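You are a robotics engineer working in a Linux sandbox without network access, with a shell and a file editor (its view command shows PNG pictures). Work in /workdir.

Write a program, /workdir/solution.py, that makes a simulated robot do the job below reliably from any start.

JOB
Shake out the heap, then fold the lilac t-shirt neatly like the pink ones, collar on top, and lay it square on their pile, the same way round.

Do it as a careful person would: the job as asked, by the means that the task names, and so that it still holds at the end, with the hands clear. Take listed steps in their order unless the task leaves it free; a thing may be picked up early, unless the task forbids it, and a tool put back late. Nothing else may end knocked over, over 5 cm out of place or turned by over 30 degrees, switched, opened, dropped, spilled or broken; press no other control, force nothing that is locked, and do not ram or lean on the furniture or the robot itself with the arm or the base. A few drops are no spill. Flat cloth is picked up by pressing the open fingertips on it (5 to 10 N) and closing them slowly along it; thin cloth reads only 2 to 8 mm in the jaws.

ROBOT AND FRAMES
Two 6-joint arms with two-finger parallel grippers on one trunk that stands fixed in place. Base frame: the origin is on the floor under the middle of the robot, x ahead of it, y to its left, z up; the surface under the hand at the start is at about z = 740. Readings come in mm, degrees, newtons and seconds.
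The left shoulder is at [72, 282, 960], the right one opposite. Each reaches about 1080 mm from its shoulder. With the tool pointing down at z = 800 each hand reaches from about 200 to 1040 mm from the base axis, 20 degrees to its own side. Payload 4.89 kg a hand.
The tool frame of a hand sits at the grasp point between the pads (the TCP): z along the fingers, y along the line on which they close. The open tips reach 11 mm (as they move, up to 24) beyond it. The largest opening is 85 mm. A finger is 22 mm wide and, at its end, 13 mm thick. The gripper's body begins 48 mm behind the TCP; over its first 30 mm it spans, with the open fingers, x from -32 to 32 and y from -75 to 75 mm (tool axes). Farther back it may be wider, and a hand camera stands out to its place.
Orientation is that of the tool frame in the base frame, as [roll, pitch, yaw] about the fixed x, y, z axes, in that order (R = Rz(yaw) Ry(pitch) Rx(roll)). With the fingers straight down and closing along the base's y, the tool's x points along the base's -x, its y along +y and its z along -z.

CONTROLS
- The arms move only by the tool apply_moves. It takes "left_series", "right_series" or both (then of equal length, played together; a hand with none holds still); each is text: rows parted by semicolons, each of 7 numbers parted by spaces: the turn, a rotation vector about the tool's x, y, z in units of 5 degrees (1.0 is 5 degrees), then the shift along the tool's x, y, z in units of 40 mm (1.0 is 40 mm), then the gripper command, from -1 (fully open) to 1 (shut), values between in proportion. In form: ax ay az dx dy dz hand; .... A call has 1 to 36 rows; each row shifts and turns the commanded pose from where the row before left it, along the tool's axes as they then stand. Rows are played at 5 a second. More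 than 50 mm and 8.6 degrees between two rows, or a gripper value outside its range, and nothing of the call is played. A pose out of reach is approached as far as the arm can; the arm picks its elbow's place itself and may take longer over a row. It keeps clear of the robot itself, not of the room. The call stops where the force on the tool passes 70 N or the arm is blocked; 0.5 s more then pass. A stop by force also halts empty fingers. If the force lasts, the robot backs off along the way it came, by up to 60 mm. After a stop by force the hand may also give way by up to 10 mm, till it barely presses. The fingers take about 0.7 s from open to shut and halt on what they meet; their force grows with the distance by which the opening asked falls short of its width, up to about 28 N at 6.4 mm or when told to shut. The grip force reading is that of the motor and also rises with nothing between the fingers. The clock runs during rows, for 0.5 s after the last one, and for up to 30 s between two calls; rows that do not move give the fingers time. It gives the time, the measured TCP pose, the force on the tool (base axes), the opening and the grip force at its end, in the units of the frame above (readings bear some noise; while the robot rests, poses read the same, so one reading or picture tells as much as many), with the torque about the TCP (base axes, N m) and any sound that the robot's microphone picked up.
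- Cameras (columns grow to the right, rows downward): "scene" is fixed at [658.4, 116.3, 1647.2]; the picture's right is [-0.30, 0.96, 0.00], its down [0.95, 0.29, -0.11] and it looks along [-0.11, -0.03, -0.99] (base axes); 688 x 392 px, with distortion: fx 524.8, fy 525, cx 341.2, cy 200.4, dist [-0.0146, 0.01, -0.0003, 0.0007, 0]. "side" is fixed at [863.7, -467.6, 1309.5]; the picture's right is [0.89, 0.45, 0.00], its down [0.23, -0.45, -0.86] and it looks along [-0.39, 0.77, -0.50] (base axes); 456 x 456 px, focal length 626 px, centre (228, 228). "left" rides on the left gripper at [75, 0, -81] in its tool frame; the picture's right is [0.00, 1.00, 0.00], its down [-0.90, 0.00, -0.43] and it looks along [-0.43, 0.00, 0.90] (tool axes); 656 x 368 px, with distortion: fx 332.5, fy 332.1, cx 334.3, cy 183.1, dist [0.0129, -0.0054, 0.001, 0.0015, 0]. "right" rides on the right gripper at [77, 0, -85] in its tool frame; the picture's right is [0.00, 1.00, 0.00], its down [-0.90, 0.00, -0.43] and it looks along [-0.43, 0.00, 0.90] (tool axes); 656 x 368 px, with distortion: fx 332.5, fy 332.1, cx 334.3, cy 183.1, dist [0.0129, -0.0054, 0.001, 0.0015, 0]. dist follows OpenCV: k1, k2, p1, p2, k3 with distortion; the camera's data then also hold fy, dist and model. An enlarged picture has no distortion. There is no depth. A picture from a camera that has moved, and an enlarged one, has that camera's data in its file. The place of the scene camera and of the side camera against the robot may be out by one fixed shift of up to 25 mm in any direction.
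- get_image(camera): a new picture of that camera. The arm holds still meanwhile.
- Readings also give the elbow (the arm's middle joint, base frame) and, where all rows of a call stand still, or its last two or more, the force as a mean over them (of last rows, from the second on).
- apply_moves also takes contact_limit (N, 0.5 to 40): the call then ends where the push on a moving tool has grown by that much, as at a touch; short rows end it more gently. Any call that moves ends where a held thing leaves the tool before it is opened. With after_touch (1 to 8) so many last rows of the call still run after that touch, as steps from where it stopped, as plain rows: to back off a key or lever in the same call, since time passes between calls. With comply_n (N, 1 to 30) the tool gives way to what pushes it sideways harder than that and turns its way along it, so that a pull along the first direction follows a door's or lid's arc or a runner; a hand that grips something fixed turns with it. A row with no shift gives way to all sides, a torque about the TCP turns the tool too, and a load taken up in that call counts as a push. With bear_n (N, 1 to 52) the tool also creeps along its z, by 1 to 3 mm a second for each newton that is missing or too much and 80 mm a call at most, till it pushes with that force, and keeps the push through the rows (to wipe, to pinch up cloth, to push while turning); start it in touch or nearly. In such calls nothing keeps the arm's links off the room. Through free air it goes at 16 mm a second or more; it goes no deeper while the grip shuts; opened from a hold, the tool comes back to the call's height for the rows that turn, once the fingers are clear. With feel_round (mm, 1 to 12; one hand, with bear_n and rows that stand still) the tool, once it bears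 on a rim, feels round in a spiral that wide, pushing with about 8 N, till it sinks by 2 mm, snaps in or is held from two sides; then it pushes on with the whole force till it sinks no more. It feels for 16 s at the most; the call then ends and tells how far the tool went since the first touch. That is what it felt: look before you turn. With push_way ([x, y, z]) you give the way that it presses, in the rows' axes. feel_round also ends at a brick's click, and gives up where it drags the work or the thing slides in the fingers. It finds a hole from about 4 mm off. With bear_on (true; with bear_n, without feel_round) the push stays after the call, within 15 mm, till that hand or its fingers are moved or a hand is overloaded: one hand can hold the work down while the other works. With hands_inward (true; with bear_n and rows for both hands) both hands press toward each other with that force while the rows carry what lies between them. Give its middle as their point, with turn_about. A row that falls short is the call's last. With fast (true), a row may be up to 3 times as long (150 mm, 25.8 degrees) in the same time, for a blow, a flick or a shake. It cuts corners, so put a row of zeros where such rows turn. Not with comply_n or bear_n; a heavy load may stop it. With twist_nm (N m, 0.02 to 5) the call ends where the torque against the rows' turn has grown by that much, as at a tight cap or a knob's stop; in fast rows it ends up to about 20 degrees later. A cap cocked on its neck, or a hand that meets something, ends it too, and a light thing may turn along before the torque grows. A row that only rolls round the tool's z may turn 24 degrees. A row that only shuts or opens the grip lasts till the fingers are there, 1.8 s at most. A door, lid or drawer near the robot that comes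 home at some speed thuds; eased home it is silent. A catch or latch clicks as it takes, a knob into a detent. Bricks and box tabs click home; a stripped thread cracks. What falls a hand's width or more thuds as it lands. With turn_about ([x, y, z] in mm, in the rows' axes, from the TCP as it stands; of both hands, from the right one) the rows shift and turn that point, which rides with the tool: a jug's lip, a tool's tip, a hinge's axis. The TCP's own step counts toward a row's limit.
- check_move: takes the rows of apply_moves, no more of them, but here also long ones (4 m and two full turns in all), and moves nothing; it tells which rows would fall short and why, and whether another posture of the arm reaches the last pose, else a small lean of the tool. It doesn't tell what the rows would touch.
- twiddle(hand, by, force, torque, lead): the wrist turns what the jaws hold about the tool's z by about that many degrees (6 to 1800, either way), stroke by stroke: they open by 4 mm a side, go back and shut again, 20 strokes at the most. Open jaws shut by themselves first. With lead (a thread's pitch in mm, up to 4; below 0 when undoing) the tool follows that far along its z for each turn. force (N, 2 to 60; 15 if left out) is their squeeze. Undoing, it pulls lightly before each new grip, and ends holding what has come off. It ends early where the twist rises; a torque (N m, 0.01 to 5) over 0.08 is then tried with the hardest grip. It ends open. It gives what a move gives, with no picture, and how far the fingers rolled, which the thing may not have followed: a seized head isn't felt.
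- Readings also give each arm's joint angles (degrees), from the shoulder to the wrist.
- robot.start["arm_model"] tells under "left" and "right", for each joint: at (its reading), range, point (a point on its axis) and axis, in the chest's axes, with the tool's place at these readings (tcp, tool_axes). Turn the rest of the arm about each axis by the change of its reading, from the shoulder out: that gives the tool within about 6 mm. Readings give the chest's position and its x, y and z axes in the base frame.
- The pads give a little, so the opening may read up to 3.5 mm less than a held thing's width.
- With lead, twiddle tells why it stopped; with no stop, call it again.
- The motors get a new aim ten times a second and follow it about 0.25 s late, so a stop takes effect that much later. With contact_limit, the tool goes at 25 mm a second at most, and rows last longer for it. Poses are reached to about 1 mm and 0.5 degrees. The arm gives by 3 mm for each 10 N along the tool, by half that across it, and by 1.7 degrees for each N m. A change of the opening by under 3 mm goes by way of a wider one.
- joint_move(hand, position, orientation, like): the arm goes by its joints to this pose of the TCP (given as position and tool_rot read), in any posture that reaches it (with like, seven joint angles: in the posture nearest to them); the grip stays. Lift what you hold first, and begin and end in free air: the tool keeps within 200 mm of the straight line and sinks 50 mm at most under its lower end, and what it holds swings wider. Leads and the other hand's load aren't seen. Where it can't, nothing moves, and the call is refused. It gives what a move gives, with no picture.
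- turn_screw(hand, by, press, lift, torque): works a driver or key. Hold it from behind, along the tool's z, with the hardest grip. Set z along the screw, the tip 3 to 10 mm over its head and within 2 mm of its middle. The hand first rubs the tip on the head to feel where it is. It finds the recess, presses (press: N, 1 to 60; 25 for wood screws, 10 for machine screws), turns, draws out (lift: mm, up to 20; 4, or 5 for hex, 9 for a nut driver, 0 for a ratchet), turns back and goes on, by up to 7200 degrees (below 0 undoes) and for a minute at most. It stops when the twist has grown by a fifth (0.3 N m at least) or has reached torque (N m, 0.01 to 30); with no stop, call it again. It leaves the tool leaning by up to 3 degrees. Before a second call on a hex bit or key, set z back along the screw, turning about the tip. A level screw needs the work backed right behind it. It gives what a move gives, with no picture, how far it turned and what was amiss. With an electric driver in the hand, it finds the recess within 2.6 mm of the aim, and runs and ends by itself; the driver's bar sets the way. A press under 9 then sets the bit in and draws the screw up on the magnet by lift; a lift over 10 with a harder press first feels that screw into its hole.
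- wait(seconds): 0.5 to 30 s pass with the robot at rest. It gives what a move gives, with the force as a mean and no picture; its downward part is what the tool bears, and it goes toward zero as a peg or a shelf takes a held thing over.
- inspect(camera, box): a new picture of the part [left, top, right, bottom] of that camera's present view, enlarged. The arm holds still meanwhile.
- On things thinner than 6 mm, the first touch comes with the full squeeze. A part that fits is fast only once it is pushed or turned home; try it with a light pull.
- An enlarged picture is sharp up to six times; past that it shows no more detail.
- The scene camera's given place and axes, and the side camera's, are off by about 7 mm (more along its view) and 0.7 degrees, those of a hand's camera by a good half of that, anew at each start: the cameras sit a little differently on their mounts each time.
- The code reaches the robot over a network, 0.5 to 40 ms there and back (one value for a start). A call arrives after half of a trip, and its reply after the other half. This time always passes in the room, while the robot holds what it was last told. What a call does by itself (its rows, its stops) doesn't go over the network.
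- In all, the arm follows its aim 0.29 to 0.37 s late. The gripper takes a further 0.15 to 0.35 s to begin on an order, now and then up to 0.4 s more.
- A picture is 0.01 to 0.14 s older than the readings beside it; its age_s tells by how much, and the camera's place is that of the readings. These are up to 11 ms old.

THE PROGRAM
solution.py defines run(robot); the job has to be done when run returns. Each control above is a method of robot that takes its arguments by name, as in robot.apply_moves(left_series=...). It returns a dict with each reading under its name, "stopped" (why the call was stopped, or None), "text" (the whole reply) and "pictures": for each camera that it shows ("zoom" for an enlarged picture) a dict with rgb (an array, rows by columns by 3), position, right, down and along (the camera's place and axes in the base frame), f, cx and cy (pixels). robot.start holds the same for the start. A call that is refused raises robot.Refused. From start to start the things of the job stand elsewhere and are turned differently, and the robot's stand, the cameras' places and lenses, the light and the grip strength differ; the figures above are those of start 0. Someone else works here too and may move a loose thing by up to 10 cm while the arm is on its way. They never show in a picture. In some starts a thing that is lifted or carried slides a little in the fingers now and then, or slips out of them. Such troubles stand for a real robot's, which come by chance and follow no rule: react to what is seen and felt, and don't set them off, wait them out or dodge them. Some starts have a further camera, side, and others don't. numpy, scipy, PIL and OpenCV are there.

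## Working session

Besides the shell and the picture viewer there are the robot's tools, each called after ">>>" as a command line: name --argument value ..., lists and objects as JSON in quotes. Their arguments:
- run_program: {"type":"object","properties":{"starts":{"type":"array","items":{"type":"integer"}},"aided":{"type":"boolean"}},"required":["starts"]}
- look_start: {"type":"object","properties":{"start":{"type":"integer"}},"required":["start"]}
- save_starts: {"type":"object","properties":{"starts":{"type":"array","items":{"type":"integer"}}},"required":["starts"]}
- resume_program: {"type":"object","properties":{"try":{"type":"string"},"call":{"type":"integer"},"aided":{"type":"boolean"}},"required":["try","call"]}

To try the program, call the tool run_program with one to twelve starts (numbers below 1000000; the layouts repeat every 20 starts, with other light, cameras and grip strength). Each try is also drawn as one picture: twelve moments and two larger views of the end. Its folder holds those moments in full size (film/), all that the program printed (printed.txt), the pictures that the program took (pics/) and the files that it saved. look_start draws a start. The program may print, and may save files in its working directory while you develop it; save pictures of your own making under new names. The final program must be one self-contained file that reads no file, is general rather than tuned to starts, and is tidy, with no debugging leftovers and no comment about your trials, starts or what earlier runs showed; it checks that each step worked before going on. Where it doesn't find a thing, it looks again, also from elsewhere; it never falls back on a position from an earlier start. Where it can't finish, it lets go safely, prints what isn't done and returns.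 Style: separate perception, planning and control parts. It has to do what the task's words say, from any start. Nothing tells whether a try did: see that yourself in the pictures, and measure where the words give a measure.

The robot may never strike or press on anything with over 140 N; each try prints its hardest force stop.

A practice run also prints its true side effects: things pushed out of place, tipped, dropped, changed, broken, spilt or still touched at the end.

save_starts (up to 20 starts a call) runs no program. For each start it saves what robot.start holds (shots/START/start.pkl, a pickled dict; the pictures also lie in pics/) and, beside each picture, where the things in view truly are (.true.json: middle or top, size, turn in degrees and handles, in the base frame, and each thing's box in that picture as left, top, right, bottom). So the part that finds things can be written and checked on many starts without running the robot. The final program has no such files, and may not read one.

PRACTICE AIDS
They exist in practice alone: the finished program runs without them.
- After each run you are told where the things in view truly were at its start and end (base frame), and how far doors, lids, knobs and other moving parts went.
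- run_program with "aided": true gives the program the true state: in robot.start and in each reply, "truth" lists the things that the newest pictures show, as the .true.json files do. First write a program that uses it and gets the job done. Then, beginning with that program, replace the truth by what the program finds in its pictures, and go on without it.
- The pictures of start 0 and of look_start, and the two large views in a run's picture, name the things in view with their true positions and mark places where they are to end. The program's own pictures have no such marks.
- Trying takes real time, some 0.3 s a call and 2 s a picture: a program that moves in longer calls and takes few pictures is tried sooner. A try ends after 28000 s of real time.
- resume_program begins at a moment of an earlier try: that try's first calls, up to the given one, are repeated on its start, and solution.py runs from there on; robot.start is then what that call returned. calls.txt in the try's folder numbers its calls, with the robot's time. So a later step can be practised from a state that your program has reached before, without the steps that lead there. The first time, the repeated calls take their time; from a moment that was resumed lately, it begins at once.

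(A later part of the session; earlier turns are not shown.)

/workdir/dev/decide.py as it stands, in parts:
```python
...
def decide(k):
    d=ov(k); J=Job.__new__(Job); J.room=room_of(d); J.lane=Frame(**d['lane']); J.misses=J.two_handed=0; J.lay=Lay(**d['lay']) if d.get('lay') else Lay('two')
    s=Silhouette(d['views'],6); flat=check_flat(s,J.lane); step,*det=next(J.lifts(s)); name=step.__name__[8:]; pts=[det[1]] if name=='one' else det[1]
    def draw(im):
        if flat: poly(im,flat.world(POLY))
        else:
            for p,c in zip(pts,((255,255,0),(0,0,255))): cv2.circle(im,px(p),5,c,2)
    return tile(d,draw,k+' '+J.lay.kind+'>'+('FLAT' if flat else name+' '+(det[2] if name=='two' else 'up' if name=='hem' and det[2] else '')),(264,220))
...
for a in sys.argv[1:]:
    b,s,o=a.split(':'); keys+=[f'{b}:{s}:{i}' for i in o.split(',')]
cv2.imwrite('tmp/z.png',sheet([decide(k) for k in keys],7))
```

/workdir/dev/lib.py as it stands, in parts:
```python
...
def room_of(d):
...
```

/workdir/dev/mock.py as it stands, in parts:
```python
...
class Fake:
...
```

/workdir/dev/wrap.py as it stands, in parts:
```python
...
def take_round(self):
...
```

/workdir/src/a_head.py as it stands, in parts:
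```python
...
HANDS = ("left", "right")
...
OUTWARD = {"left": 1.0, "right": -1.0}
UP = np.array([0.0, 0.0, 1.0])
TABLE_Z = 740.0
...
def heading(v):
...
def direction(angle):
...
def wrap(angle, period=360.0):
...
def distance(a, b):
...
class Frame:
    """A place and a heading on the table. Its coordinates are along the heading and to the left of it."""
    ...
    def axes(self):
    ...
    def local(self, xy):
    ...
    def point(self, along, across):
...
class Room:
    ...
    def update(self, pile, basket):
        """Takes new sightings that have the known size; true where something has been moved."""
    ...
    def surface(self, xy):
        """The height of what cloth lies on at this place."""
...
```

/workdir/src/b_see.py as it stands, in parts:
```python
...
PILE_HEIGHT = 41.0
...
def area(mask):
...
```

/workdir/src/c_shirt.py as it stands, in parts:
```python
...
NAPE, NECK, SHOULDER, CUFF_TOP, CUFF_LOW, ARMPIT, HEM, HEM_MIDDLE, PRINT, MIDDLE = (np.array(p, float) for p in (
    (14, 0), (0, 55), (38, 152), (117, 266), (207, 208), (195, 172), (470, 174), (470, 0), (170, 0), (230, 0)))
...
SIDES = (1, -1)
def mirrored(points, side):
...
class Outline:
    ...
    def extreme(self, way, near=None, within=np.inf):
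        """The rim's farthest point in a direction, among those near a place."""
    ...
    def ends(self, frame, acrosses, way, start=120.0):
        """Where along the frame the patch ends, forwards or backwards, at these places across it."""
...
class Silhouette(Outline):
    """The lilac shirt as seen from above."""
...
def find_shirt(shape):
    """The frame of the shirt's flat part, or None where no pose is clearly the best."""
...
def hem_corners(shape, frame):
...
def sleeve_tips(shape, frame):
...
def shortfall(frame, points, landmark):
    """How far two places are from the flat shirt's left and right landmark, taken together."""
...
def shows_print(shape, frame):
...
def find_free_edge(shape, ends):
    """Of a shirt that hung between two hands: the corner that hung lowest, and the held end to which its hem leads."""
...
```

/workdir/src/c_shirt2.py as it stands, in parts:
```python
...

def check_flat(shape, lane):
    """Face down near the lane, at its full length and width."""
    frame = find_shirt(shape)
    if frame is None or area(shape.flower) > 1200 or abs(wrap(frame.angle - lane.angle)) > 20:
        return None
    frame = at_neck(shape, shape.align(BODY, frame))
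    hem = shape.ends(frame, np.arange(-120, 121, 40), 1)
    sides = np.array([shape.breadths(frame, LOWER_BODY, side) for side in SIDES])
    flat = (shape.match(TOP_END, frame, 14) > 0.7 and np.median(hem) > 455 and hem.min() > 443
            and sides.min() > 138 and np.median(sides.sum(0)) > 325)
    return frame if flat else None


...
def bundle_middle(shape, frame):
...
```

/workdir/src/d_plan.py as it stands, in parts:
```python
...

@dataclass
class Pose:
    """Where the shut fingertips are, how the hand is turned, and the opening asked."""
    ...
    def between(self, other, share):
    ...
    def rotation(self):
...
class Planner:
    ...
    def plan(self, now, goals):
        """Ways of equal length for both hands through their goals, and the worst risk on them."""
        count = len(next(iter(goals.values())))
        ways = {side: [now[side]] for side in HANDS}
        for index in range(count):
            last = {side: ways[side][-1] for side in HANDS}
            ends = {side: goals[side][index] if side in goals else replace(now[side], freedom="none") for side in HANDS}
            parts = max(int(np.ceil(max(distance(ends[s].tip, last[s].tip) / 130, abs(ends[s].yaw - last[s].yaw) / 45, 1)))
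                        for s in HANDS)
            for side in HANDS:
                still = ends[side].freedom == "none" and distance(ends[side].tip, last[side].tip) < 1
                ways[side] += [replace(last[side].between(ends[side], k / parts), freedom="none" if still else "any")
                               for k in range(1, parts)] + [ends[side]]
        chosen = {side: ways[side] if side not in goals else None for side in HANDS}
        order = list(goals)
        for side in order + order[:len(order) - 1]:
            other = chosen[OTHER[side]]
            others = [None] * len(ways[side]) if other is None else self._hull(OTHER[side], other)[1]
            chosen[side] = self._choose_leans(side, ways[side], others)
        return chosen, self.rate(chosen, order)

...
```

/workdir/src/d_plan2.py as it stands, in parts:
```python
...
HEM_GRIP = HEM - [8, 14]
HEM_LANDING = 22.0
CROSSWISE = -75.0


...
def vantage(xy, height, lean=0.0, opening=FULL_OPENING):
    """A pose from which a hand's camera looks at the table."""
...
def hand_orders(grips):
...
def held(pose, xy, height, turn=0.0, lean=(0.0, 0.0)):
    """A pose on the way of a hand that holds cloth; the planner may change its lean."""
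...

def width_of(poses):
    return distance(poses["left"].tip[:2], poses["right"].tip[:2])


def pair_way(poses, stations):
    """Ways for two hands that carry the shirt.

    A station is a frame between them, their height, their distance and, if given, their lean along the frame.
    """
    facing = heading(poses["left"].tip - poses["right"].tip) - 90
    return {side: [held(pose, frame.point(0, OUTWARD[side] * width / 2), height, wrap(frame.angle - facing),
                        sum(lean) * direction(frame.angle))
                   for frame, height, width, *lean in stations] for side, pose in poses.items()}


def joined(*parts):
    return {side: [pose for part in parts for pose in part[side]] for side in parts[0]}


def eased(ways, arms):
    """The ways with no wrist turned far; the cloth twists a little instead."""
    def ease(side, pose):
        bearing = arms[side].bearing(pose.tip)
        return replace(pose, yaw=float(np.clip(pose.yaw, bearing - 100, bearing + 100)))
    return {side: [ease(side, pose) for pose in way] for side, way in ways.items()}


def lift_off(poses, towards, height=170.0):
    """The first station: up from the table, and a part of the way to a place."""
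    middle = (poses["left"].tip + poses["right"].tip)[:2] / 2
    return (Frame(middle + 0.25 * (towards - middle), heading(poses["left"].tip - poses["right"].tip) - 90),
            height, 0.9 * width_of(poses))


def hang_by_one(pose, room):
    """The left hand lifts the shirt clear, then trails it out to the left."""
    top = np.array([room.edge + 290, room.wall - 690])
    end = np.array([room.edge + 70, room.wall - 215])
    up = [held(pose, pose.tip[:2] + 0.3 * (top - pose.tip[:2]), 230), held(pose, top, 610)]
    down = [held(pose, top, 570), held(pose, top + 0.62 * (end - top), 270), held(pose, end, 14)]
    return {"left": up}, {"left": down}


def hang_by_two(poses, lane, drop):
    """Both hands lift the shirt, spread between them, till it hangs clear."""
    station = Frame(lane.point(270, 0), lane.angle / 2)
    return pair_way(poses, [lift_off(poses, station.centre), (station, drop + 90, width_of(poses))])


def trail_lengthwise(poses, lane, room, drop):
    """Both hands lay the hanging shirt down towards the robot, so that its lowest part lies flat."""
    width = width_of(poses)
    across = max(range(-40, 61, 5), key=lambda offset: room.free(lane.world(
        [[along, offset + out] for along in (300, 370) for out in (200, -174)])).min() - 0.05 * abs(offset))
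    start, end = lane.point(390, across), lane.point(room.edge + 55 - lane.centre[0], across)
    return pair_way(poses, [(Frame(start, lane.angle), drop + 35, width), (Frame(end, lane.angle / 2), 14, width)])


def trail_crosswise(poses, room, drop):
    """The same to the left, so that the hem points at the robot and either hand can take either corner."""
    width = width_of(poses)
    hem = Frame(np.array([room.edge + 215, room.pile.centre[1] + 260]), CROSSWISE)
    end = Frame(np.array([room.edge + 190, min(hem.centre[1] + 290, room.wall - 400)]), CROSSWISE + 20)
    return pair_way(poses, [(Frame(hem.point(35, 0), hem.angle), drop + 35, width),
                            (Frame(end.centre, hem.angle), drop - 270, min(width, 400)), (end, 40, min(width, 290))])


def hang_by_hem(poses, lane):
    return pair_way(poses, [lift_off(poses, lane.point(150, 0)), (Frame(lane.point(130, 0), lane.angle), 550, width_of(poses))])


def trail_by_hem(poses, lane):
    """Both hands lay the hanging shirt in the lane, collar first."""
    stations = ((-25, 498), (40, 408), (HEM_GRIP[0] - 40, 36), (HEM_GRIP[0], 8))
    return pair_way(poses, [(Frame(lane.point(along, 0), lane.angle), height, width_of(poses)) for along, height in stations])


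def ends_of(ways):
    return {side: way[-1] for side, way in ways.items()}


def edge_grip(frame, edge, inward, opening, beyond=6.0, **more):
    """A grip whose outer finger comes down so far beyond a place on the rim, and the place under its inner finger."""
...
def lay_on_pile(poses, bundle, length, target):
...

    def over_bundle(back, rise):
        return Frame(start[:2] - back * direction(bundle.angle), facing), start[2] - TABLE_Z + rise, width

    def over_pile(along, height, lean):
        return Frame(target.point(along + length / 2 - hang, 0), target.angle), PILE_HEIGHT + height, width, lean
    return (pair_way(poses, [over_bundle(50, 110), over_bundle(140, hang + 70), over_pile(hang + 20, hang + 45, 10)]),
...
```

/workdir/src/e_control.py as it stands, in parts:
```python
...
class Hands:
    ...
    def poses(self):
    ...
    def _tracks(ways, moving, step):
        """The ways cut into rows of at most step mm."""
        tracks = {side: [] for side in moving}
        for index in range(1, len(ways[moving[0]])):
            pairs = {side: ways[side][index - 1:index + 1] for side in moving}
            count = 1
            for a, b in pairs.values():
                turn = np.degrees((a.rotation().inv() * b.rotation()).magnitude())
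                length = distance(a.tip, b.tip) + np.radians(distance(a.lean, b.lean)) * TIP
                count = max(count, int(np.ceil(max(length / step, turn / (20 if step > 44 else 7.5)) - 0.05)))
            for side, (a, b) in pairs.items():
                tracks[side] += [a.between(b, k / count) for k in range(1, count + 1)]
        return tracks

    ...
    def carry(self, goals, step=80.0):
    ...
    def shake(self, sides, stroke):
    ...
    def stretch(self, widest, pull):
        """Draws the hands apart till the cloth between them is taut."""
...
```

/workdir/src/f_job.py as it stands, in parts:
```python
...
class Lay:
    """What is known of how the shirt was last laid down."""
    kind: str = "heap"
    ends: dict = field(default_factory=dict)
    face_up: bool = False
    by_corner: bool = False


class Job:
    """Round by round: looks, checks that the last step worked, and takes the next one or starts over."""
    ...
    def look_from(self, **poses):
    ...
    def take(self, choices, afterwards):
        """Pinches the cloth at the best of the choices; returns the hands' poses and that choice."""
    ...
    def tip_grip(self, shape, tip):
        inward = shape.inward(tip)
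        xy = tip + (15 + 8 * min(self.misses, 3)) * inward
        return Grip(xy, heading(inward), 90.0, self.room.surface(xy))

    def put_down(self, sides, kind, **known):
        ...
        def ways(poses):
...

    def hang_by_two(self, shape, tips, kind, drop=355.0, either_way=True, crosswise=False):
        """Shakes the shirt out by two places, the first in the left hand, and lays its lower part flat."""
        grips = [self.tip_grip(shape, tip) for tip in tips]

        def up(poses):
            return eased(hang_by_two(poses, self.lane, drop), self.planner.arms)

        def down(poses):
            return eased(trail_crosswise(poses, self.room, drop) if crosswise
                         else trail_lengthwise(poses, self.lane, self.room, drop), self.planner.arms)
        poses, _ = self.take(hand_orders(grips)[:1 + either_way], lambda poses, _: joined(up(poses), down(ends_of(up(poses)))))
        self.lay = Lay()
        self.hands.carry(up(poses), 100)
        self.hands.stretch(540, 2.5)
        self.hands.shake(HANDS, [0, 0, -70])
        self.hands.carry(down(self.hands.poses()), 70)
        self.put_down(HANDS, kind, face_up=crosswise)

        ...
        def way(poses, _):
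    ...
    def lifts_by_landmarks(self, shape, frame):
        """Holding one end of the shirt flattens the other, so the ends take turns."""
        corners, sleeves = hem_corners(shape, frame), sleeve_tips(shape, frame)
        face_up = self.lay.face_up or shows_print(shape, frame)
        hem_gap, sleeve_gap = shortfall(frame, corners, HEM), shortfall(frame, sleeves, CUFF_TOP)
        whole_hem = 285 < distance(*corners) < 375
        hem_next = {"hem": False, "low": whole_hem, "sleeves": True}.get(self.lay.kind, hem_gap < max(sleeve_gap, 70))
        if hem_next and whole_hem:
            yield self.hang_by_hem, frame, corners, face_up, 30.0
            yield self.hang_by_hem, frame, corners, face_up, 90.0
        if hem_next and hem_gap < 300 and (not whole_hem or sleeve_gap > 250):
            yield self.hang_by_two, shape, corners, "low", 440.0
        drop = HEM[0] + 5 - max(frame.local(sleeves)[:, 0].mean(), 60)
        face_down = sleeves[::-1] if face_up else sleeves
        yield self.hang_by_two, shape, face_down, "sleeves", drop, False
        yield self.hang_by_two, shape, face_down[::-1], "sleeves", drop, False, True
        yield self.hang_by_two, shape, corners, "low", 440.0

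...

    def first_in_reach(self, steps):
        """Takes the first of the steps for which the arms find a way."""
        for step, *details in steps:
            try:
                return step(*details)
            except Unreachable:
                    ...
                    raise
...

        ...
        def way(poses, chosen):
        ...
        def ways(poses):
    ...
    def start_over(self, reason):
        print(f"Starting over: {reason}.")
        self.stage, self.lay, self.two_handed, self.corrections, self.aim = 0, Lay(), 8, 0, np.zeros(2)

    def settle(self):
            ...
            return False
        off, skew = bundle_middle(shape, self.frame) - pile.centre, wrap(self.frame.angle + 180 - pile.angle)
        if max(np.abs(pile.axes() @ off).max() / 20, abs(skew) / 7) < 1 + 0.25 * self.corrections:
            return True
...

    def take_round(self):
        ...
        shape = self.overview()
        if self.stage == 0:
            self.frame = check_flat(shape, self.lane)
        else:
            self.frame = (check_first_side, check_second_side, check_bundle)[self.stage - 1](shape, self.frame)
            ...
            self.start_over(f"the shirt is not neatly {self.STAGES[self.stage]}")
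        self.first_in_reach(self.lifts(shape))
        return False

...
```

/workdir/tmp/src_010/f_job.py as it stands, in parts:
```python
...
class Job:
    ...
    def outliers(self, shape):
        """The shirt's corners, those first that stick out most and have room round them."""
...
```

View /workdir/tmp/zoom.png

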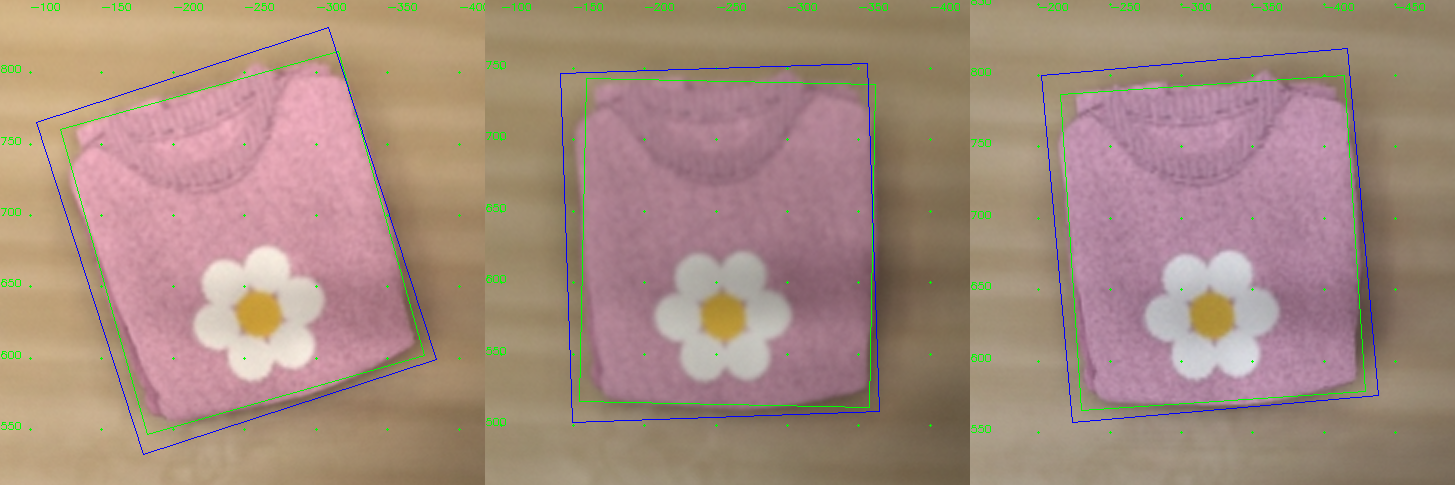

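```bash
cd /workdir; cat dev/mock.py; cat tmp/t12.py; cat dev/mockall.sh; grep -E ">>|!!" runs/011_start11/log.txt | cut -c1-120 | tail -11;  grep -E ">>|!!" runs/011_start2/log.txt | cut -c1-120 | tail -8
```

```text
exec(open('dev/lib.py').read())
import time,traceback,copy
class Fake:
    class Refused(Exception): pass
    def __init__(s,n):
        s.start=pickle.load(open(f'shots/{n}/start.pkl','rb')); s.r={k:v for k,v in s.start.items() if k!='pictures'}; s.t=0
        s.arms={h:Arm(h,s.start) for h in HANDS}; s.yaw={h:0. for h in HANDS}
    def check_move(s,**k): return {'text':'every row is in reach'}
    def apply_moves(s,left_series=None,right_series=None,fast=False,**k):
        r=dict(s.r)
        for h,ser in (('left',left_series),('right',right_series)):
            if not ser: continue
            p=np.array(r[h+'_position'],float); R=Rotation.from_euler('xyz',r[h+'_tool_rot'],degrees=True)
            rows=[np.array(x.split(),float) for x in ser.split(';')]; assert len(rows)<=36
            for v in rows:
                m=3 if fast else 1
                assert np.linalg.norm(v[:3])*5<=8.6*m and np.linalg.norm(v[3:6])*40<=50*m,(v,fast)
                p=p+R.apply(v[3:6]*40); R=R*Rotation.from_rotvec(np.radians(v[:3]*5))
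                s.yaw[h]+=wrap(yaw_and_lean(R)[0]-s.yaw[h])
            if 'bear_n' in k: p=p+R.apply([0,0,5])
            r[h+'_position']=p; r[h+'_tool_rot']=R.as_euler('xyz',degrees=True); r[h+'_opening']=max((1-v[6])*42.5,2.5)
            j=list(r[h+'_joint angles']); j[6]=OUTWARD[h]*(s.yaw[h]-s.arms[h].bearing(p)); r[h+'_joint angles']=j
        s.t+=0.5+0.2*len(rows)+(2 if 'bear_n' in k else 0)+(1 if len(rows)==1 else 0); r['stopped']=None; s.r=r; return r
def fake_shape(poly,flower=None):
    m=cv2.fillPoly(np.zeros(MAP_X.shape,np.uint8),[np.array([px(p) for p in poly])],1)>0
    s=Silhouette.__new__(Silhouette); Outline.__init__(s,m); s.middle=places(m).mean(0); s.stitched=np.zeros_like(m); f=np.zeros(m.shape,np.uint8)
    if flower is not None: cv2.circle(f,px(flower),24,1,-1)
    s.flower=f>0; return s
def full(half): half=np.array(half,float); return np.vstack([half,half[::-1]*[1,-1]])
FOLD=[NAPE,NECK,(19,106),(470,104)]; TUCK=[NAPE,NECK,SHOULDER,(80,215),(190,215),ARMPIT,HEM]
def trial(n,seed,spread):
    rng=np.random.default_rng(seed); rb=Fake(n); J=Job(rb); room=true_room(n); J.room.__dict__.update(room.__dict__); J.lane=choose_lane(room)
    J.survey=lambda:None; J.hands.look=lambda side:None; J.MAX_ROUNDS=14
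    st={'last':None,'up':rng.random()<0.5,'redo':rng.random()<0.4}; logs=[]
    if not spread: st.update(last='hang_by_hem',redo=False); J.lay=Lay('hem',{'left':0})
    def wrapm(name):
        f=getattr(J,name)
        def g(*a,**k):
            try: out=f(*a,**k)
            except Trouble as e:
                fr=traceback.extract_tb(e.__traceback__); logs.append(f'FAIL-{name}{J.stage}@{fr[1].lineno}'+('(held)' if any(J.hands.holds(h) for h in HANDS) else '')); raise
            logs.append(name.replace('hang_by_','')+(':'+J.lay.kind if name=='hang_by_two' else '')+('X' if J.lay.face_up else ''))
            st['last']=name; st[name]=st.get(name,0)+1; return out
        setattr(J,name,g)
    for m in ('hang_by_one','hang_by_two','hang_by_hem','fold','place'): wrapm(m)
    def so(r): logs.append('STARTOVER'); raise SystemError
    J.start_over=so
    def overview():
        x,y=max(room.edge+80,420),J.lane.point(200,0)[1]
        J.look_from(left=vantage((room.edge+150,room.wall-270),460),right=vantage(room.pile.centre-[100,0],420))
        J.look_from(**{side:vantage((x,y+135*OUTWARD[side]),490,-3) for side in HANDS})
        L=J.lane; last=st['last']; g=J.lay.ends; fl=None
        jit=Frame(L.centre+rng.uniform(-1,1,2)*[10,18]+[6,-5],L.angle+rng.uniform(-3,3)) if 'jit' not in st else st['jit']
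        if last is None or not g: poly=[np.array([room.edge+230,room.wall-490])+direction(a)*rng.uniform(80,135) for a in range(0,360,30)]
        elif last=='hang_by_one':
            top=np.array([room.edge+290,room.wall-690]); F=Frame(g['left'],heading(top-g['left'])); D=distance(top,g['left'])-30
            poly=F.world([(-15,-12),(-15,12),(D-120,110),(D,rng.uniform(-80,80)),(D-100,-110)])
        elif last=='hang_by_two' and J.lay.kind=='two':
            sd=rng.choice([-1,1]); P=mirrored([NAPE,NECK,SHOULDER,CUFF_TOP,CUFF_LOW,ARMPIT,HEM,(150,-240),CUFF_TOP*[1,-1],SHOULDER*[1,-1],NECK*[1,-1]],sd)
            a,b=P[6],P[8]; F=Frame(np.zeros(2),-sd*90-heading(a-b)); F.centre=(g['left']+g['right'])/2-F.world((a+b)/2); poly=F.world(P); fl=F.world(PRINT) if st['up'] else None
        elif last=='hang_by_two' and J.lay.face_up:
            H=Frame(np.array([room.edge+215,room.pile.centre[1]+260]),CROSSWISE); F=Frame(H.point(-465,0),H.angle); poly=F.world(full([(150,150),(150,240),CUFF_LOW,ARMPIT,HEM]))
        elif last=='hang_by_two':
            F=Frame(L.point(350-465,L.local((g['left']+g['right'])/2)[1]+rng.uniform(-15,15)),L.angle); poly=F.world(full([(130,250),CUFF_LOW,ARMPIT,HEM])); fl=F.point(170,0) if rng.random()<0.15 else None
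        elif last=='hang_by_hem':
            if st['redo']: st['redo']=False; poly=jit.world(full(TUCK[:-1]+[(430,174)])); fl=jit.point(170,0) if rng.random()<0.5 else None
            else: poly=jit.world(full(TUCK)); st['jit']=jit
        elif J.stage<3: poly=jit.world(np.vstack([FOLD,np.array(TUCK if J.stage==1 else FOLD,float)[::-1]*[1,-1]]))
        else: poly=jit.world(full([NAPE,NECK,(19,106),(238,106)]))
        return fake_shape(poly,fl)
    J.overview=overview
    def settle():
        P=room.pile; J.look_from(left=J.rest_pose("left"),right=vantage(P.centre-[60,0],400))
        if st['place']>1: raise SystemError
        J.frame=Frame(P.point(120,25),P.angle+180); J.advance(fake_shape(J.frame.world(full([NAPE,NECK,(19,106),(238,106)]))))
    J.settle=settle
    t=time.time()
    import io,contextlib
    try:
        with contextlib.redirect_stdout(io.StringIO()) as out: J.run()
    except SystemError: pass
    print(n,'e%d lane %d,%d,%.0f'%(room.edge,J.lane.centre[0]-room.edge,J.lane.centre[1],J.lane.angle),'t=%.0f cpu %.0f'%(rb.t,time.time()-t),*logs,set(out.getvalue().split('\n'))-{''} or '',flush=True)
if __name__=='__main__':
    for n in map(int,sys.argv[2:]): trial(n,n+100*int(sys.argv[1]),not os.environ.get('FOLD'))
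import sys
src=open('dev/mock.py').read().split("if __name__")[0]; exec(src)
_cg=Planner.choose_grips
def cg(self,choices,idle,afterwards):
    try: return _cg(self,choices,idle,afterwards)
    except Unreachable:
        for grips in choices:
            for side,g in grips.items():
                poses,c,r,h=self._stances(side,g); i=r.argmin(); strain,_=self._hull(side,[poses[i]])
                sys.stderr.write(f'  {side} xy {np.round(g.xy)} risk {r.min():.2f} strain {strain[0]:.2f} pile {self.room.pile.level_gap(g.xy):.0f} basket {self.room.basket.level_gap(g.xy):.0f}')
            sets=sorted(self._stance_sets(grips),key=lambda e:e[0]); ok=[e for e in sets if e[1]<=1][:8]
            sys.stderr.write(' | pair %.2f later %s\n'%(min(e[1] for e in sets),[round(self.plan({**idle,**e[2]},afterwards(e[2],e[3]))[1],2) for e in ok]))
        raise
Planner.choose_grips=cg
_mv=Hands.move
def mv(self,goals,step=90.):
    try: return _mv(self,goals,step)
    except Unreachable:
        ways,r=self.planner.plan(self.poses(),goals); P=self.planner
        fine={side:[a.between(b,sh) for a,b in zip(w,w[1:]) for sh in (.5,1.)] for side,w in ways.items()}; po={s:P._hull(s,fine[s]) for s in HANDS}
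        sys.stderr.write(f'  MOVE {r:.2f} arm {np.round(P._arm_risk(po["left"][1],po["right"][1]),1)} strain {[np.round(po[s][0].max(),1) for s in HANDS]} room {[np.round(P._room_risk(po[s][1]).max(),1) for s in HANDS]}\n'); raise
Hands.move=mv
for n in map(int,sys.argv[2:]): trial(n,n+100*int(sys.argv[1]),True)
cd /workdir; export OMP_NUM_THREADS=1 OPENBLAS_NUM_THREADS=1
python3 dev/mock.py ${1:-0} 0 1 2 3 4 5 6 7 8 9 > tmp/o1 2>&1 & python3 dev/mock.py ${1:-0} 10 11 12 13 14 15 16 17 18 19 > tmp/o2 2>&1; wait; cat tmp/o1 tmp/o2 | cut -c1-330
[1443] !! hang_by_two Unreachable the arms cannot get at the cloth there
[1443] >> hang_by_two ('low', 440.0)
[1687] >> hang_by_hem (False, 30.0)
[1689] !! hang_by_hem Unreachable the arms cannot get at the cloth there
[1689] >> hang_by_hem (False, 90.0)
[1690] !! hang_by_hem Unreachable the arms cannot get at the cloth there
[1690] >> hang_by_two ('sleeves', np.float64(346.5725623321793), False)
[1690] !! hang_by_two Unreachable the arms cannot get at the cloth there
[1690] >> hang_by_two ('sleeves', np.float64(346.5725623321793), False, True)
[1690] !! hang_by_two Unreachable the arms cannot get at the cloth there
[1690] >> hang_by_two ('low', 440.0)
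[1418] >> hang_by_two ('low', 440.0)
[1698] >> hang_by_hem (False, 30.0)
[1700] !! hang_by_hem Unreachable the arms cannot get at the cloth there
[1700] >> hang_by_hem (False, 90.0)
[1701] !! hang_by_hem Unreachable the arms cannot get at the cloth there
[1701] >> hang_by_two ('sleeves', np.float64(369.08298332891445), False)
[1702] !! hang_by_two Unreachable the arms cannot get at the cloth there
[1702] >> hang_by_two ('sleeves', np.float64(369.08298332891445), False, True)
```

```bash
cd /workdir; cat > dev/replay.py <<'E'
# python3 dev/replay.py 11:11:5,6  -> tries the next step on a mock robot, with reasons for failures
import sys
exec(open('tmp/t12.py').read().split("for n in map(int")[0])
def replay(k):
    d=ov(k); n=int(k.split(':')[1])%20; J=Job(Fake(n)); J.room.__dict__.update(room_of(d).__dict__); J.lane=Frame(**d['lane']); J.lay=Lay(**{a:b for a,b in d['lay'].items() if a in Lay.__dataclass_fields__})
    J.hands.look=lambda s:None; J.stage=d['stage']; J.frame=d['frame'] and Frame(**d['frame'])
    x,y=max(J.room.edge+80,420),J.lane.point(200,0)[1]
    J.look_from(**{side:vantage((x,y+135*OUTWARD[side]),490,-3) for side in HANDS})
    s=Silhouette(d['views'],(6.,7.,10.,18.)[J.stage]); J.overview=lambda:s; logs=[]
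    def wrapm(name):
        f=getattr(J,name)
        def g(*a,**kw):
            tag=name.replace('hang_by_','')+str([x if isinstance(x,(str,bool)) else round(x) for x in a if isinstance(x,(str,bool,float,int))]).replace(' ','')
            try: out=f(*a,**kw)
            except Trouble as e: logs.append('FAIL-'+tag); raise
            logs.append(tag)
        setattr(J,name,g)
    for m in ('hang_by_one','hang_by_two','hang_by_hem','fold','place'): wrapm(m)
    kind=J.lay.kind
    try: J.take_round()
    except Trouble as e: logs.append(str(e))
    print(k,kind,'>',*logs,flush=True)
for a in sys.argv[1:]:
    b,s,o=a.split(':')
    for i in o.split(','): replay(f'{b}:{s}:{i}')
E
python3 dev/replay.py 11:11:5,6,7 11:2:7 11:9:5 11:0:6 2>&1 | cut -c1-250
```

```text
  left xy [323.  25.] risk 0.00 strain 0.00 pile 165 basket 406  right xy [369. 329.] risk 0.00 strain 0.00 pile 431 basket 214 | pair 0.00 later [1.68, 1.76, 1.65, 2.13, 1.87, 2.75, 1.74, 1.88]
  left xy [323.  25.] risk 0.00 strain 0.00 pile 165 basket 406  right xy [369. 329.] risk 0.00 strain 0.00 pile 431 basket 214 | pair 0.00 later [2.13, 1.93, 1.73, 7.96, 2.02, 1.74, 1.61, 3.1]
  left xy [655. -80.] risk 0.00 strain 0.00 pile 87 basket 419  right xy [705. 302.] risk 0.00 strain 0.00 pile 393 basket 59 | pair 1.33 later []
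  left xy [705. 302.] risk 0.00 strain 0.00 pile 393 basket 59  right xy [655. -80.] risk 0.00 strain 0.00 pile 87 basket 419 | pair 0.06 later [2.98, 2.98, 2.98, 2.98, 2.95, 2.98, 2.98, 2.95]
11:11:5 two > FAIL-hem[False,30] FAIL-hem[False,90] FAIL-two['sleeves',378,False] FAIL-two['sleeves',378,False,True] two['low',440]
  left xy [318.  39.] risk 0.00 strain 0.00 pile 182 basket 400  right xy [364. 325.] risk 0.00 strain 0.00 pile 430 basket 219 | pair 0.00 later [1.92, 1.89, 1.91, 1.87, 1.68, 1.86, 1.91, 1.56]
  left xy [318.  39.] risk 0.00 strain 0.00 pile 182 basket 400  right xy [364. 325.] risk 0.00 strain 0.00 pile 430 basket 219 | pair 0.00 later [1.91, 1.87, 3.2, 3.06, 7.88, 1.65, 1.66, 5.91]
  left xy [642. -74.] risk 0.00 strain 0.00 pile 76 basket 412  right xy [691. 315.] risk 0.25 strain 0.00 pile 400 basket 43 | pair 1.13 later []
  left xy [691. 315.] risk 0.25 strain 0.00 pile 400 basket 43  right xy [642. -74.] risk 0.00 strain 0.00 pile 76 basket 412 | pair 0.25 later [2.98, 2.98, 2.98, 2.93, 2.95, 2.98, 2.93, 2.93]
11:11:6 low > FAIL-hem[False,30] FAIL-hem[False,90] FAIL-two['sleeves',371,False] FAIL-two['sleeves',371,False,True] two['low',440]
  left xy [319.  37.] risk 0.00 strain 0.00 pile 178 basket 400  right xy [365. 318.] risk 0.00 strain 0.00 pile 422 basket 220 | pair 0.00 later [1.41, 1.42, 1.8, 1.77, 1.59, 1.67, 1.65, 1.75]
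  left xy [319.  37.] risk 0.00 strain 0.00 pile 178 basket 400  right xy [365. 318.] risk 0.00 strain 0.00 pile 422 basket 220 | pair 0.00 later [1.75, 1.82, 1.76, 3.27, 1.55, 1.62, 8.08, 6.1]
  left xy [631. -63.] risk 0.00 strain 0.00 pile 71 basket 399  right xy [672. 338.] risk 1.43 strain 0.00 pile 416 basket 16 | pair 1.80 later []
  left xy [672. 338.] risk 1.43 strain 0.00 pile 416 basket 16  right xy [631. -63.] risk 0.00 strain 0.00 pile 71 basket 399 | pair 1.43 later []
11:11:7 low > FAIL-hem[False,30] FAIL-hem[False,90] FAIL-two['sleeves',347,False] FAIL-two['sleeves',347,False,True] two['low',440]
  left xy [424. -83.] risk 0.00 strain 0.00 pile 193 basket 430  right xy [454. 179.] risk 0.00 strain 0.00 pile 378 basket 199 | pair 0.00 later [3.31, 3.56, 3.18, 3.29, 3.4, 3.33, 3.2, 3.65]
  left xy [424. -83.] risk 0.00 strain 0.00 pile 193 basket 430  right xy [454. 179.] risk 0.00 strain 0.00 pile 378 basket 199 | pair 0.00 later [3.31, 1.61, 3.54, 3.27, 1.88, 8.54, 3.47, 6.57]
  left xy [ 745. -163.] risk 0.00 strain 0.00 pile 68 basket 461  right xy [822. 133.] risk 0.00 strain 0.00 pile 371 basket 161 | pair 0.87 later [3.57, 1.27, 3.18, 3.18]
11:2:7 low > FAIL-hem[False,30] FAIL-hem[False,90] FAIL-two['sleeves',369,False] two['sleeves',369,False,True]
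  left xy [676. 373.] risk 1.66 strain 0.00 pile 476 basket 9  right xy [410. 363.] risk 0.00 strain 0.00 pile 512 basket 190 | pair 1.66 later []
  left xy [676. 373.] risk 1.85 strain 0.00 pile 476 basket 9  right xy [410. 363.] risk 0.00 strain 0.00 pile 512 basket 190 | pair 1.85 later []
11:9:5 two > FAIL-hem[True,30] FAIL-hem[True,90] two['sleeves',389,False]
  left xy [ 512. -110.] risk 0.00 strain 0.00 pile 120 basket 477  right xy [593. 189.] risk 0.00 strain 0.00 pile 378 basket 183 | pair 0.00 later [1.41, 1.23, 1.05, 1.15, 3.03, 1.03, 1.08, 1.1]
11:0:6 hem > FAIL-two['sleeves',399,False] two['sleeves',399,False,True]
```

```bash
cd /workdir; cp -r src tmp/src_011; python3 - <<'E'
import re
p='src/d_plan2.py'; s=open(p).read()
old=s[s.index('def pair_way('):s.index('def joined(')]
new='''def facing_of(poses):
    """The heading square to the line between the hands, counted the way round that the arms are crossed."""
    def square(back):
        left, right = (poses[side].tip - back * poses[side].rotation().apply(UP) for side in HANDS)
        return wrap(heading(left - right) - 90)
    return square(300) + wrap(square(0) - square(300))


def pair_way(poses, stations):
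    """Ways for two hands that carry the shirt; where they turn far they go round each other.

    A station is the place between them, the way they face, their height, their distance and their lean forwards.
    """
    rows = [np.r_[place, rest, 0.0][:6] for place, *rest in stations]
    rows[1:] = [row for a, b in zip(rows, rows[1:]) for row in np.linspace(a, b, int(abs(b[2] - a[2]) / 40) + 2)[1:]]
    return {side: [held(pose, Frame(np.array([x, y]), angle).point(0, OUTWARD[side] * width / 2), height,
                        angle - facing_of(poses), lean * direction(angle)) for x, y, angle, height, width, lean in rows]
            for side, pose in poses.items()}


'''
s=s.replace(old,new)
s=s.replace('''    return (Frame(middle + 0.25 * (towards - middle), heading(poses["left"].tip - poses["right"].tip) - 90),
            height, 0.9 * width_of(poses))''','''    return middle + 0.25 * (towards - middle), 0.88 * facing_of(poses), height, 0.9 * width_of(poses)''')
s=s.replace('''    station = Frame(lane.point(270, 0), lane.angle / 2)
    return pair_way(poses, [lift_off(poses, station.centre), (station, drop + 90, width_of(poses))])''','''    top = lane.point(270, 0)
    return pair_way(poses, [lift_off(poses, top), (top, lane.angle / 2, drop + 90, width_of(poses))])''')
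s=s.replace('''[(Frame(start, lane.angle), drop + 35, width), (Frame(end, lane.angle / 2), 14, width)]''','''[(start, lane.angle, drop + 35, width), (end, lane.angle / 2, 26, width)]''')
old=s[s.index('def trail_crosswise('):s.index('def hang_by_hem(')]
s=s.replace(old,'').replace('CROSSWISE = -75.0\n','')
s=s.replace('''(Frame(lane.point(130, 0), lane.angle), 550, width_of(poses))''','''(lane.point(130, 0), lane.angle, 550, width_of(poses))''')
s=s.replace('''[(Frame(lane.point(along, 0), lane.angle), height, width_of(poses)) for along''','''[(lane.point(along, 0), lane.angle, height, width_of(poses)) for along''')
s=s.replace('''    facing = heading(poses["left"].tip - poses["right"].tip) - 90

    def over_bundle(back, rise):
        return Frame(start[:2] - back * direction(bundle.angle), facing), start[2] - TABLE_Z + rise, width''','''
    def over_bundle(back, rise):
        return start[:2] - back * direction(bundle.angle), facing_of(poses), start[2] - TABLE_Z + rise, width''')
s=s.replace('''        return Frame(target.point(along + length / 2 - hang, 0), target.angle), PILE_HEIGHT + height, width, lean''','''        return target.point(along + FOLD_GRIP - length / 2, 0), target.angle, PILE_HEIGHT + height, width, lean''')
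s=s.replace('HEM_LANDING = 22.0\n','HEM_LANDING = 22.0\nFOLD_GRIP = 40.0\n')
s=s.replace('held(pose, end, 14)]','held(pose, end, 26)]')
open(p,'w').write(s)

p='src/f_job.py'; s=open(p).read()
s=s.replace('drop=355.0, either_way=True, crosswise=False)','drop=355.0, either_way=True)')
s=s.replace('''            return eased(trail_crosswise(poses, self.room, drop) if crosswise
                         else trail_lengthwise(poses, self.lane, self.room, drop), self.planner.arms)''','''            return eased(trail_lengthwise(poses, self.lane, self.room, drop), self.planner.arms)''')
s=s.replace('self.put_down(HANDS, kind, face_up=crosswise)','self.put_down(HANDS, kind)')
s=s.replace('        yield self.hang_by_two, shape, face_down[::-1], "sleeves", drop, False, True\n','')
open(p,'w').write(s)
E
python3 dev/replay.py 11:11:5,6,7 11:2:7 11:9:5 11:0:6 2>&1 | cut -c1-250
```

```text
11:11:5 two > hem[False,30]
  MOVE 1.55 arm [0.  0.  1.  1.  1.5 0.4 0.2 0.2 0.4 0.8] strain [np.float64(0.7), np.float64(0.4)] room [np.float64(0.0), np.float64(0.0)]
11:11:6 low > FAIL-hem[False,30] hem[False,90]
11:11:7 low > hem[False,30]
  MOVE 1.65 arm [0.  0.2 1.  1.2 1.7 0.2 0.  0.3 0.4 0.4] strain [np.float64(0.0), np.float64(0.5)] room [np.float64(0.7), np.float64(0.0)]
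  MOVE 1.69 arm [0.  0.  1.4 1.5 1.7 0.1 0.5 0.2 0.4 0.2] strain [np.float64(0.0), np.float64(1.5)] room [np.float64(0.0), np.float64(0.0)]
11:2:7 low > FAIL-hem[False,30] FAIL-hem[False,90] two['sleeves',369,False]
  left xy [676. 373.] risk 1.66 strain 0.00 pile 476 basket 9  right xy [410. 363.] risk 0.00 strain 0.00 pile 512 basket 190 | pair 1.66 later []
  left xy [676. 373.] risk 1.85 strain 0.00 pile 476 basket 9  right xy [410. 363.] risk 0.00 strain 0.00 pile 512 basket 190 | pair 1.85 later []
11:9:5 two > FAIL-hem[True,30] FAIL-hem[True,90] two['sleeves',389,False]
11:0:6 hem > two['sleeves',399,False]
```

```bash
cd /workdir; python3 - <<'E'
p='src/d_plan2.py'; s=open(p).read()
old=s[s.index('def width_of('):s.index('def joined(')]
new='''def pair_way(poses, stations):
    """Ways for two hands that carry the shirt.

    A station is the place between them, the way they face, their height, their distance and, if given, their lean forwards.
    """
    return {side: [held(pose, Frame(place, angle).point(0, OUTWARD[side] * width / 2), height, angle - facing_of(poses),
                        sum(lean) * direction(angle))
                   for place, angle, height, width, *lean in stations] for side, pose in poses.items()}


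'''
s=s.replace(old,new); open(p,'w').write(s)
p='src/d_plan.py'; s=open(p).read()
s=s.replace('''@dataclass
class Grip:''','''def width_of(poses):
    return distance(poses["left"].tip[:2], poses["right"].tip[:2])


def facing_of(poses):
    """The heading square to the line between the hands, counted the way round that the arms are crossed."""
    def square(back):
        left, right = (poses[side].tip - back * poses[side].rotation().apply(UP) for side in HANDS)
        return wrap(heading(left - right) - 90)
    return square(300) + wrap(square(0) - square(300))


def stages(starts, ends, both):
    """Poses of the two hands on the way to their ends; where both move and turn far, they go round each other."""
    turn = facing_of(ends) - facing_of(starts)
    circling = both and abs(turn) > 70
    count = max(max(distance(ends[side].tip, starts[side].tip) / 130, abs(ends[side].yaw - starts[side].yaw) / 45,
                    circling * abs(turn) / 30, 1) for side in HANDS)
    for share in np.linspace(0, 1, int(np.ceil(count)) + 1)[1:-1]:
        poses = {side: starts[side].between(ends[side], share) for side in HANDS}
        middle = Frame((poses["left"].tip + poses["right"].tip)[:2] / 2, facing_of(starts) + share * turn)
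        half = ((1 - share) * width_of(starts) + share * width_of(ends)) / 2
        for side, pose in poses.items():
            if circling:
                pose.tip[:2] = middle.point(0, OUTWARD[side] * half)
            if distance(ends[side].tip, starts[side].tip) > 1:
                pose.freedom = "any"
        yield poses
    yield ends


@dataclass
class Grip:''')
old=s[s.index('            last = {side: ways[side][-1] for side in HANDS}\n'):s.index('        chosen = {side: ways[side] if side not in goals')]
new='''            ends = {side: goals[side][index] if side in goals else replace(now[side], freedom="none") for side in HANDS}
            for poses in stages(ends_of(ways), ends, len(goals) == 2):
                for side in HANDS:
                    ways[side].append(poses[side])
'''
s=s.replace(old,new)
s=s.replace('''def facing_of(poses):''','''def ends_of(ways):
    return {side: way[-1] for side, way in ways.items()}


def facing_of(poses):''')
open(p,'w').write(s)
p='src/d_plan2.py'; s=open(p).read()
s=s.replace('''def ends_of(ways):
    return {side: way[-1] for side, way in ways.items()}


''','')
open(p,'w').write(s)
E
python3 dev/replay.py 11:11:5,6,7 11:2:7 11:9:5 11:0:6 2>&1 | cut -c1-250
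```

```text
11:11:5 two > hem[False,30]
11:11:6 low > hem[False,30]
11:11:7 low > hem[False,30]
11:2:7 low > hem[False,30]
  left xy [676. 373.] risk 1.66 strain 0.00 pile 476 basket 9  right xy [410. 363.] risk 0.00 strain 0.00 pile 512 basket 190 | pair 1.66 later []
  left xy [676. 373.] risk 1.85 strain 0.00 pile 476 basket 9  right xy [410. 363.] risk 0.00 strain 0.00 pile 512 basket 190 | pair 1.85 later []
11:9:5 two > FAIL-hem[True,30] FAIL-hem[True,90] two['sleeves',389,False]
11:0:6 hem > two['sleeves',399,False]
```

```bash
cd /workdir; python3 - <<'E'
p='src/f_job.py'; s=open(p).read()
s=s.replace('''    face_up: bool = False
    by_corner''','''    by_corner''')
s=s.replace('''        xy = tip + (15 + 8 * min(self.misses, 3)) * inward
''','''        xy = np.maximum(tip + (15 + 8 * min(self.misses, 3)) * inward, [self.room.edge + 16, -np.inf])
''')
old=s[s.index('    def hang_by_hem('):s.index('    def first_in_reach(')]
new='''    def hang_by_hem(self, frame, corners, swapped, leeway):
        """Shakes the shirt out by the hem's corners and lays it in the lane, collar towards the robot."""
        grips = []
        for corner, side in zip(corners, SIDES):
            xy = corner + mirrored(HEM_GRIP - HEM + 2 - 5 * self.misses, side) @ frame.axes()
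            grips.append(Grip(np.maximum(xy, [self.room.edge + 16, -np.inf]), frame.angle - 90 * side, leeway,
                              self.room.surface(xy)))

        def way(poses, _):
            up = hang_by_hem(poses, self.lane)
            return joined(up, trail_by_hem(ends_of(up), self.lane))
        poses, _ = self.take([hand_orders(grips)[swapped]], way)
        self.lay = Lay()
        self.hands.carry(hang_by_hem(poses, self.lane), 100)
        self.hands.stretch(335, 2.0)
        self.hands.shake(HANDS, [0, 0, -50])
        self.hands.carry(trail_by_hem(self.hands.poses(), self.lane), 60)
        self.put_down(HANDS, "hem")

    def lifts_by_landmarks(self, shape, frame):
        """Holding one end flattens the other, so the ends take turns, each in the hands that bring the face down."""
        corners, sleeves = hem_corners(shape, frame), sleeve_tips(shape, frame)
        face_up = shows_print(shape, frame)
        hem_gap, sleeve_gap = shortfall(frame, corners, HEM), shortfall(frame, sleeves, CUFF_TOP)
        drop = HEM[0] + 5 - max(frame.local(sleeves)[:, 0].mean(), 60)
        hem_is_better = hem_gap < max(sleeve_gap, 70) and not (face_up and sleeve_gap < 200)
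        hem_next = {"hem": False, "sleeves": True}.get(self.lay.kind, hem_is_better)
        for swapped in (face_up, not face_up):
            by_hem = [(self.hang_by_hem, frame, corners, swapped, leeway) for leeway in (30.0, 90.0) if hem_gap < 300]
            by_sleeves = [(self.hang_by_two, shape, sleeves[::-1] if swapped else sleeves, "sleeves", drop, False)]
            yield from by_hem + by_sleeves if hem_next else by_sleeves + by_hem

    def lifts(self, shape, frame):
        """The ways to lift the shirt next, the most promising first."""
        lay = self.lay
        if self.misses < 3:
            if frame and self.two_handed < 8:
                yield from self.lifts_by_landmarks(shape, frame)
            if len(lay.ends) == 2 and lay.kind != "hem" and self.two_handed < 4:
                yield self.hang_by_two, shape, find_free_edge(shape, lay.ends), "two", 400.0
            if lay.kind == "one":
                top = lay.ends["left"]
                tail = shape.rim[np.linalg.norm(shape.rim - top, axis=1).argmax()]
                if lay.by_corner and distance(top, tail) > 380:
                    yield self.hang_by_two, shape, [shape.extreme(top - shape.middle, top, 50), tail], "two"
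                yield self.hang_by_one, shape, tail, True
        tips = outliers(shape, self.room, lay.ends.values())
        skip = max(self.misses - 2, 0) % len(tips)
        for tip in tips[skip:] + tips[:skip]:
            yield self.hang_by_one, shape, tip, shape.area > 100000

'''
s=s.replace(old,new)
s=s.replace('''        if self.stage == 0:
            self.frame = check_flat(shape, self.lane)
''','''        found = find_shirt(shape) if self.stage == 0 else None
        if self.stage == 0:
            self.frame = found and check_flat(shape, found, self.lane)
''').replace('self.lifts(shape))','self.lifts(shape, found))')
s=s.replace('self.stage, self.lay, self.two_handed, self.corrections, self.aim = 0, Lay(), 8, 0, np.zeros(2)','self.stage, self.lay, self.corrections, self.aim = 0, Lay(), 0, np.zeros(2)')
s=s.replace('''        off, skew = bundle_middle(shape, self.frame) - pile.centre, wrap(self.frame.angle + 180 - pile.angle)
        if max(np.abs(pile.axes() @ off).max() / 20, abs(skew) / 7) < 1 + 0.25 * self.corrections:''','''        off, skew = bundle_middle(shape, self.frame) - pile.point(6, 0), wrap(self.frame.angle + 180 - pile.angle)
        if max(np.abs(pile.axes() @ off).max() / 25, abs(skew) / 9) < 1 + 0.25 * self.corrections:''')
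open(p,'w').write(s)

p='src/c_shirt2.py'; s=open(p).read()
s=s.replace('''def check_flat(shape, lane):
    """Face down near the lane, at its full length and width."""
    frame = find_shirt(shape)
    if frame is None or area(''','''def check_flat(shape, frame, lane):
    """Face down near the lane, at its full length and width."""
    if area(''')
open(p,'w').write(s)

p='src/e_control.py'; s=open(p).read()
s=s.replace('''        """The ways cut into rows of at most step mm."""''','''        """The ways cut into rows of at most step mm; the last row is cut in two, so that the hands ease to a stop."""''')
s=s.replace('''            for side, (a, b) in pairs.items():
                tracks[side] += [a.between(b, k / count) for k in range(1, count + 1)]
''','''            marks = [*range(1, count), *[count - 0.3] * (index == len(ways[moving[0]]) - 1), count]
            for side, (a, b) in pairs.items():
                tracks[side] += [a.between(b, mark / count) for mark in marks]
''')
open(p,'w').write(s)

p='dev/decide.py'; s=open(p).read()
s=s.replace("Lay(**d['lay'])","Lay(**{a:b for a,b in d['lay'].items() if a!='face_up'})").replace("flat=check_flat(s,J.lane); step,*det=next(J.lifts(s))","fr=find_shirt(s); flat=fr and check_flat(s,fr,J.lane); step,*det=next(J.lifts(s,fr))")
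open(p,'w').write(s)
p='dev/mock.py'; s=open(p).read()
s=s.replace("+('X' if J.lay.face_up else '')","")
a=s.index("        elif last=='hang_by_two' and J.lay.face_up:"); b=s.index("        elif last=='hang_by_two':\n")
s=s[:a]+s[b:]
open(p,'w').write(s)
E
python3 dev/decide.py 11:0:4,5,6,7,8 11:2:4,5,6,7 11:3:5,6,7 11:11:4,5,6,7 11:9:4,5,6 11:14:4,5 11:18:4,5 11:7:4,5 11:16:4,5,6; sh dev/mockall.sh 1
```

```text
0 e501 lane -20,125,-15 t=191 cpu 11 one one two:two two:sleeves hem fold fold fold place place 
1 e399 lane 40,202,-15 t=241 cpu 13 one one two:two two:sleeves hem two:sleeves hem fold fold fold place place 
2 e397 lane -10,89,-8 t=195 cpu 13 one one two:two two:sleeves hem fold fold fold place place 
3 e350 lane 40,180,-18 t=236 cpu 16 one one two:two two:sleeves hem two:sleeves hem fold fold fold place place 
4 e450 lane 0,168,-18 t=191 cpu 13 one one two:two FAIL-hang_by_two0@159 two:sleeves hem fold fold fold place place 
5 e400 lane 20,67,-8 t=193 cpu 13 one one two:two two:sleeves hem fold fold fold place place 
6 e450 lane 0,95,-5 t=240 cpu 14 one one two:two two:sleeves hem two:sleeves hem fold fold fold place place 
7 e451 lane 0,151,-5 t=198 cpu 12 one one two:two two:sleeves hem fold fold fold place place 
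8 e500 lane -20,94,-2 t=211 cpu 17 one one two:two two:sleeves FAIL-hang_by_hem0@178 FAIL-hang_by_hem0@178 two:sleeves hem fold fold fold place place 
9 e350 lane 20,195,-12 t=192 cpu 13 one one two:two two:sleeves hem fold fold fold place place 
10 e497 lane -20,93,-5 t=193 cpu 11 one one two:two two:sleeves hem fold fold fold place place 
11 e293 lane 30,207,-12 t=237 cpu 13 one one two:two two:sleeves hem two:sleeves hem fold fold fold place place 
12 e400 lane -20,84,-10 t=193 cpu 13 one one two:two two:sleeves hem fold fold fold place place 
13 e396 lane 30,112,-10 t=244 cpu 16 one one two:two two:sleeves hem two:sleeves hem fold fold fold place place 
14 e352 lane 40,162,-5 t=240 cpu 16 one one two:two two:sleeves hem two:sleeves hem fold fold fold place place 
15 e500 lane -20,96,-8 t=191 cpu 12 one one two:two two:sleeves hem fold fold fold place place 
16 e447 lane -10,153,-12 t=188 cpu 12 one one two:two two:sleeves hem fold fold fold place place 
17 e399 lane 10,137,-18 t=275 cpu 24 one one two:two two:sleeves hem two:sleeves FAIL-hang_by_hem0@178 FAIL-hang_by_hem0@178 two:sleeves hem fold fold fold place place 
18 e400 lane 40,155,-10 t=193 cpu 16 one one two:two two:sleeves hem fold fold fold place place 
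19 e450 lane 0,185,-12 t=195 cpu 17 one one two:two two:sleeves hem fold fold fold place place 
```

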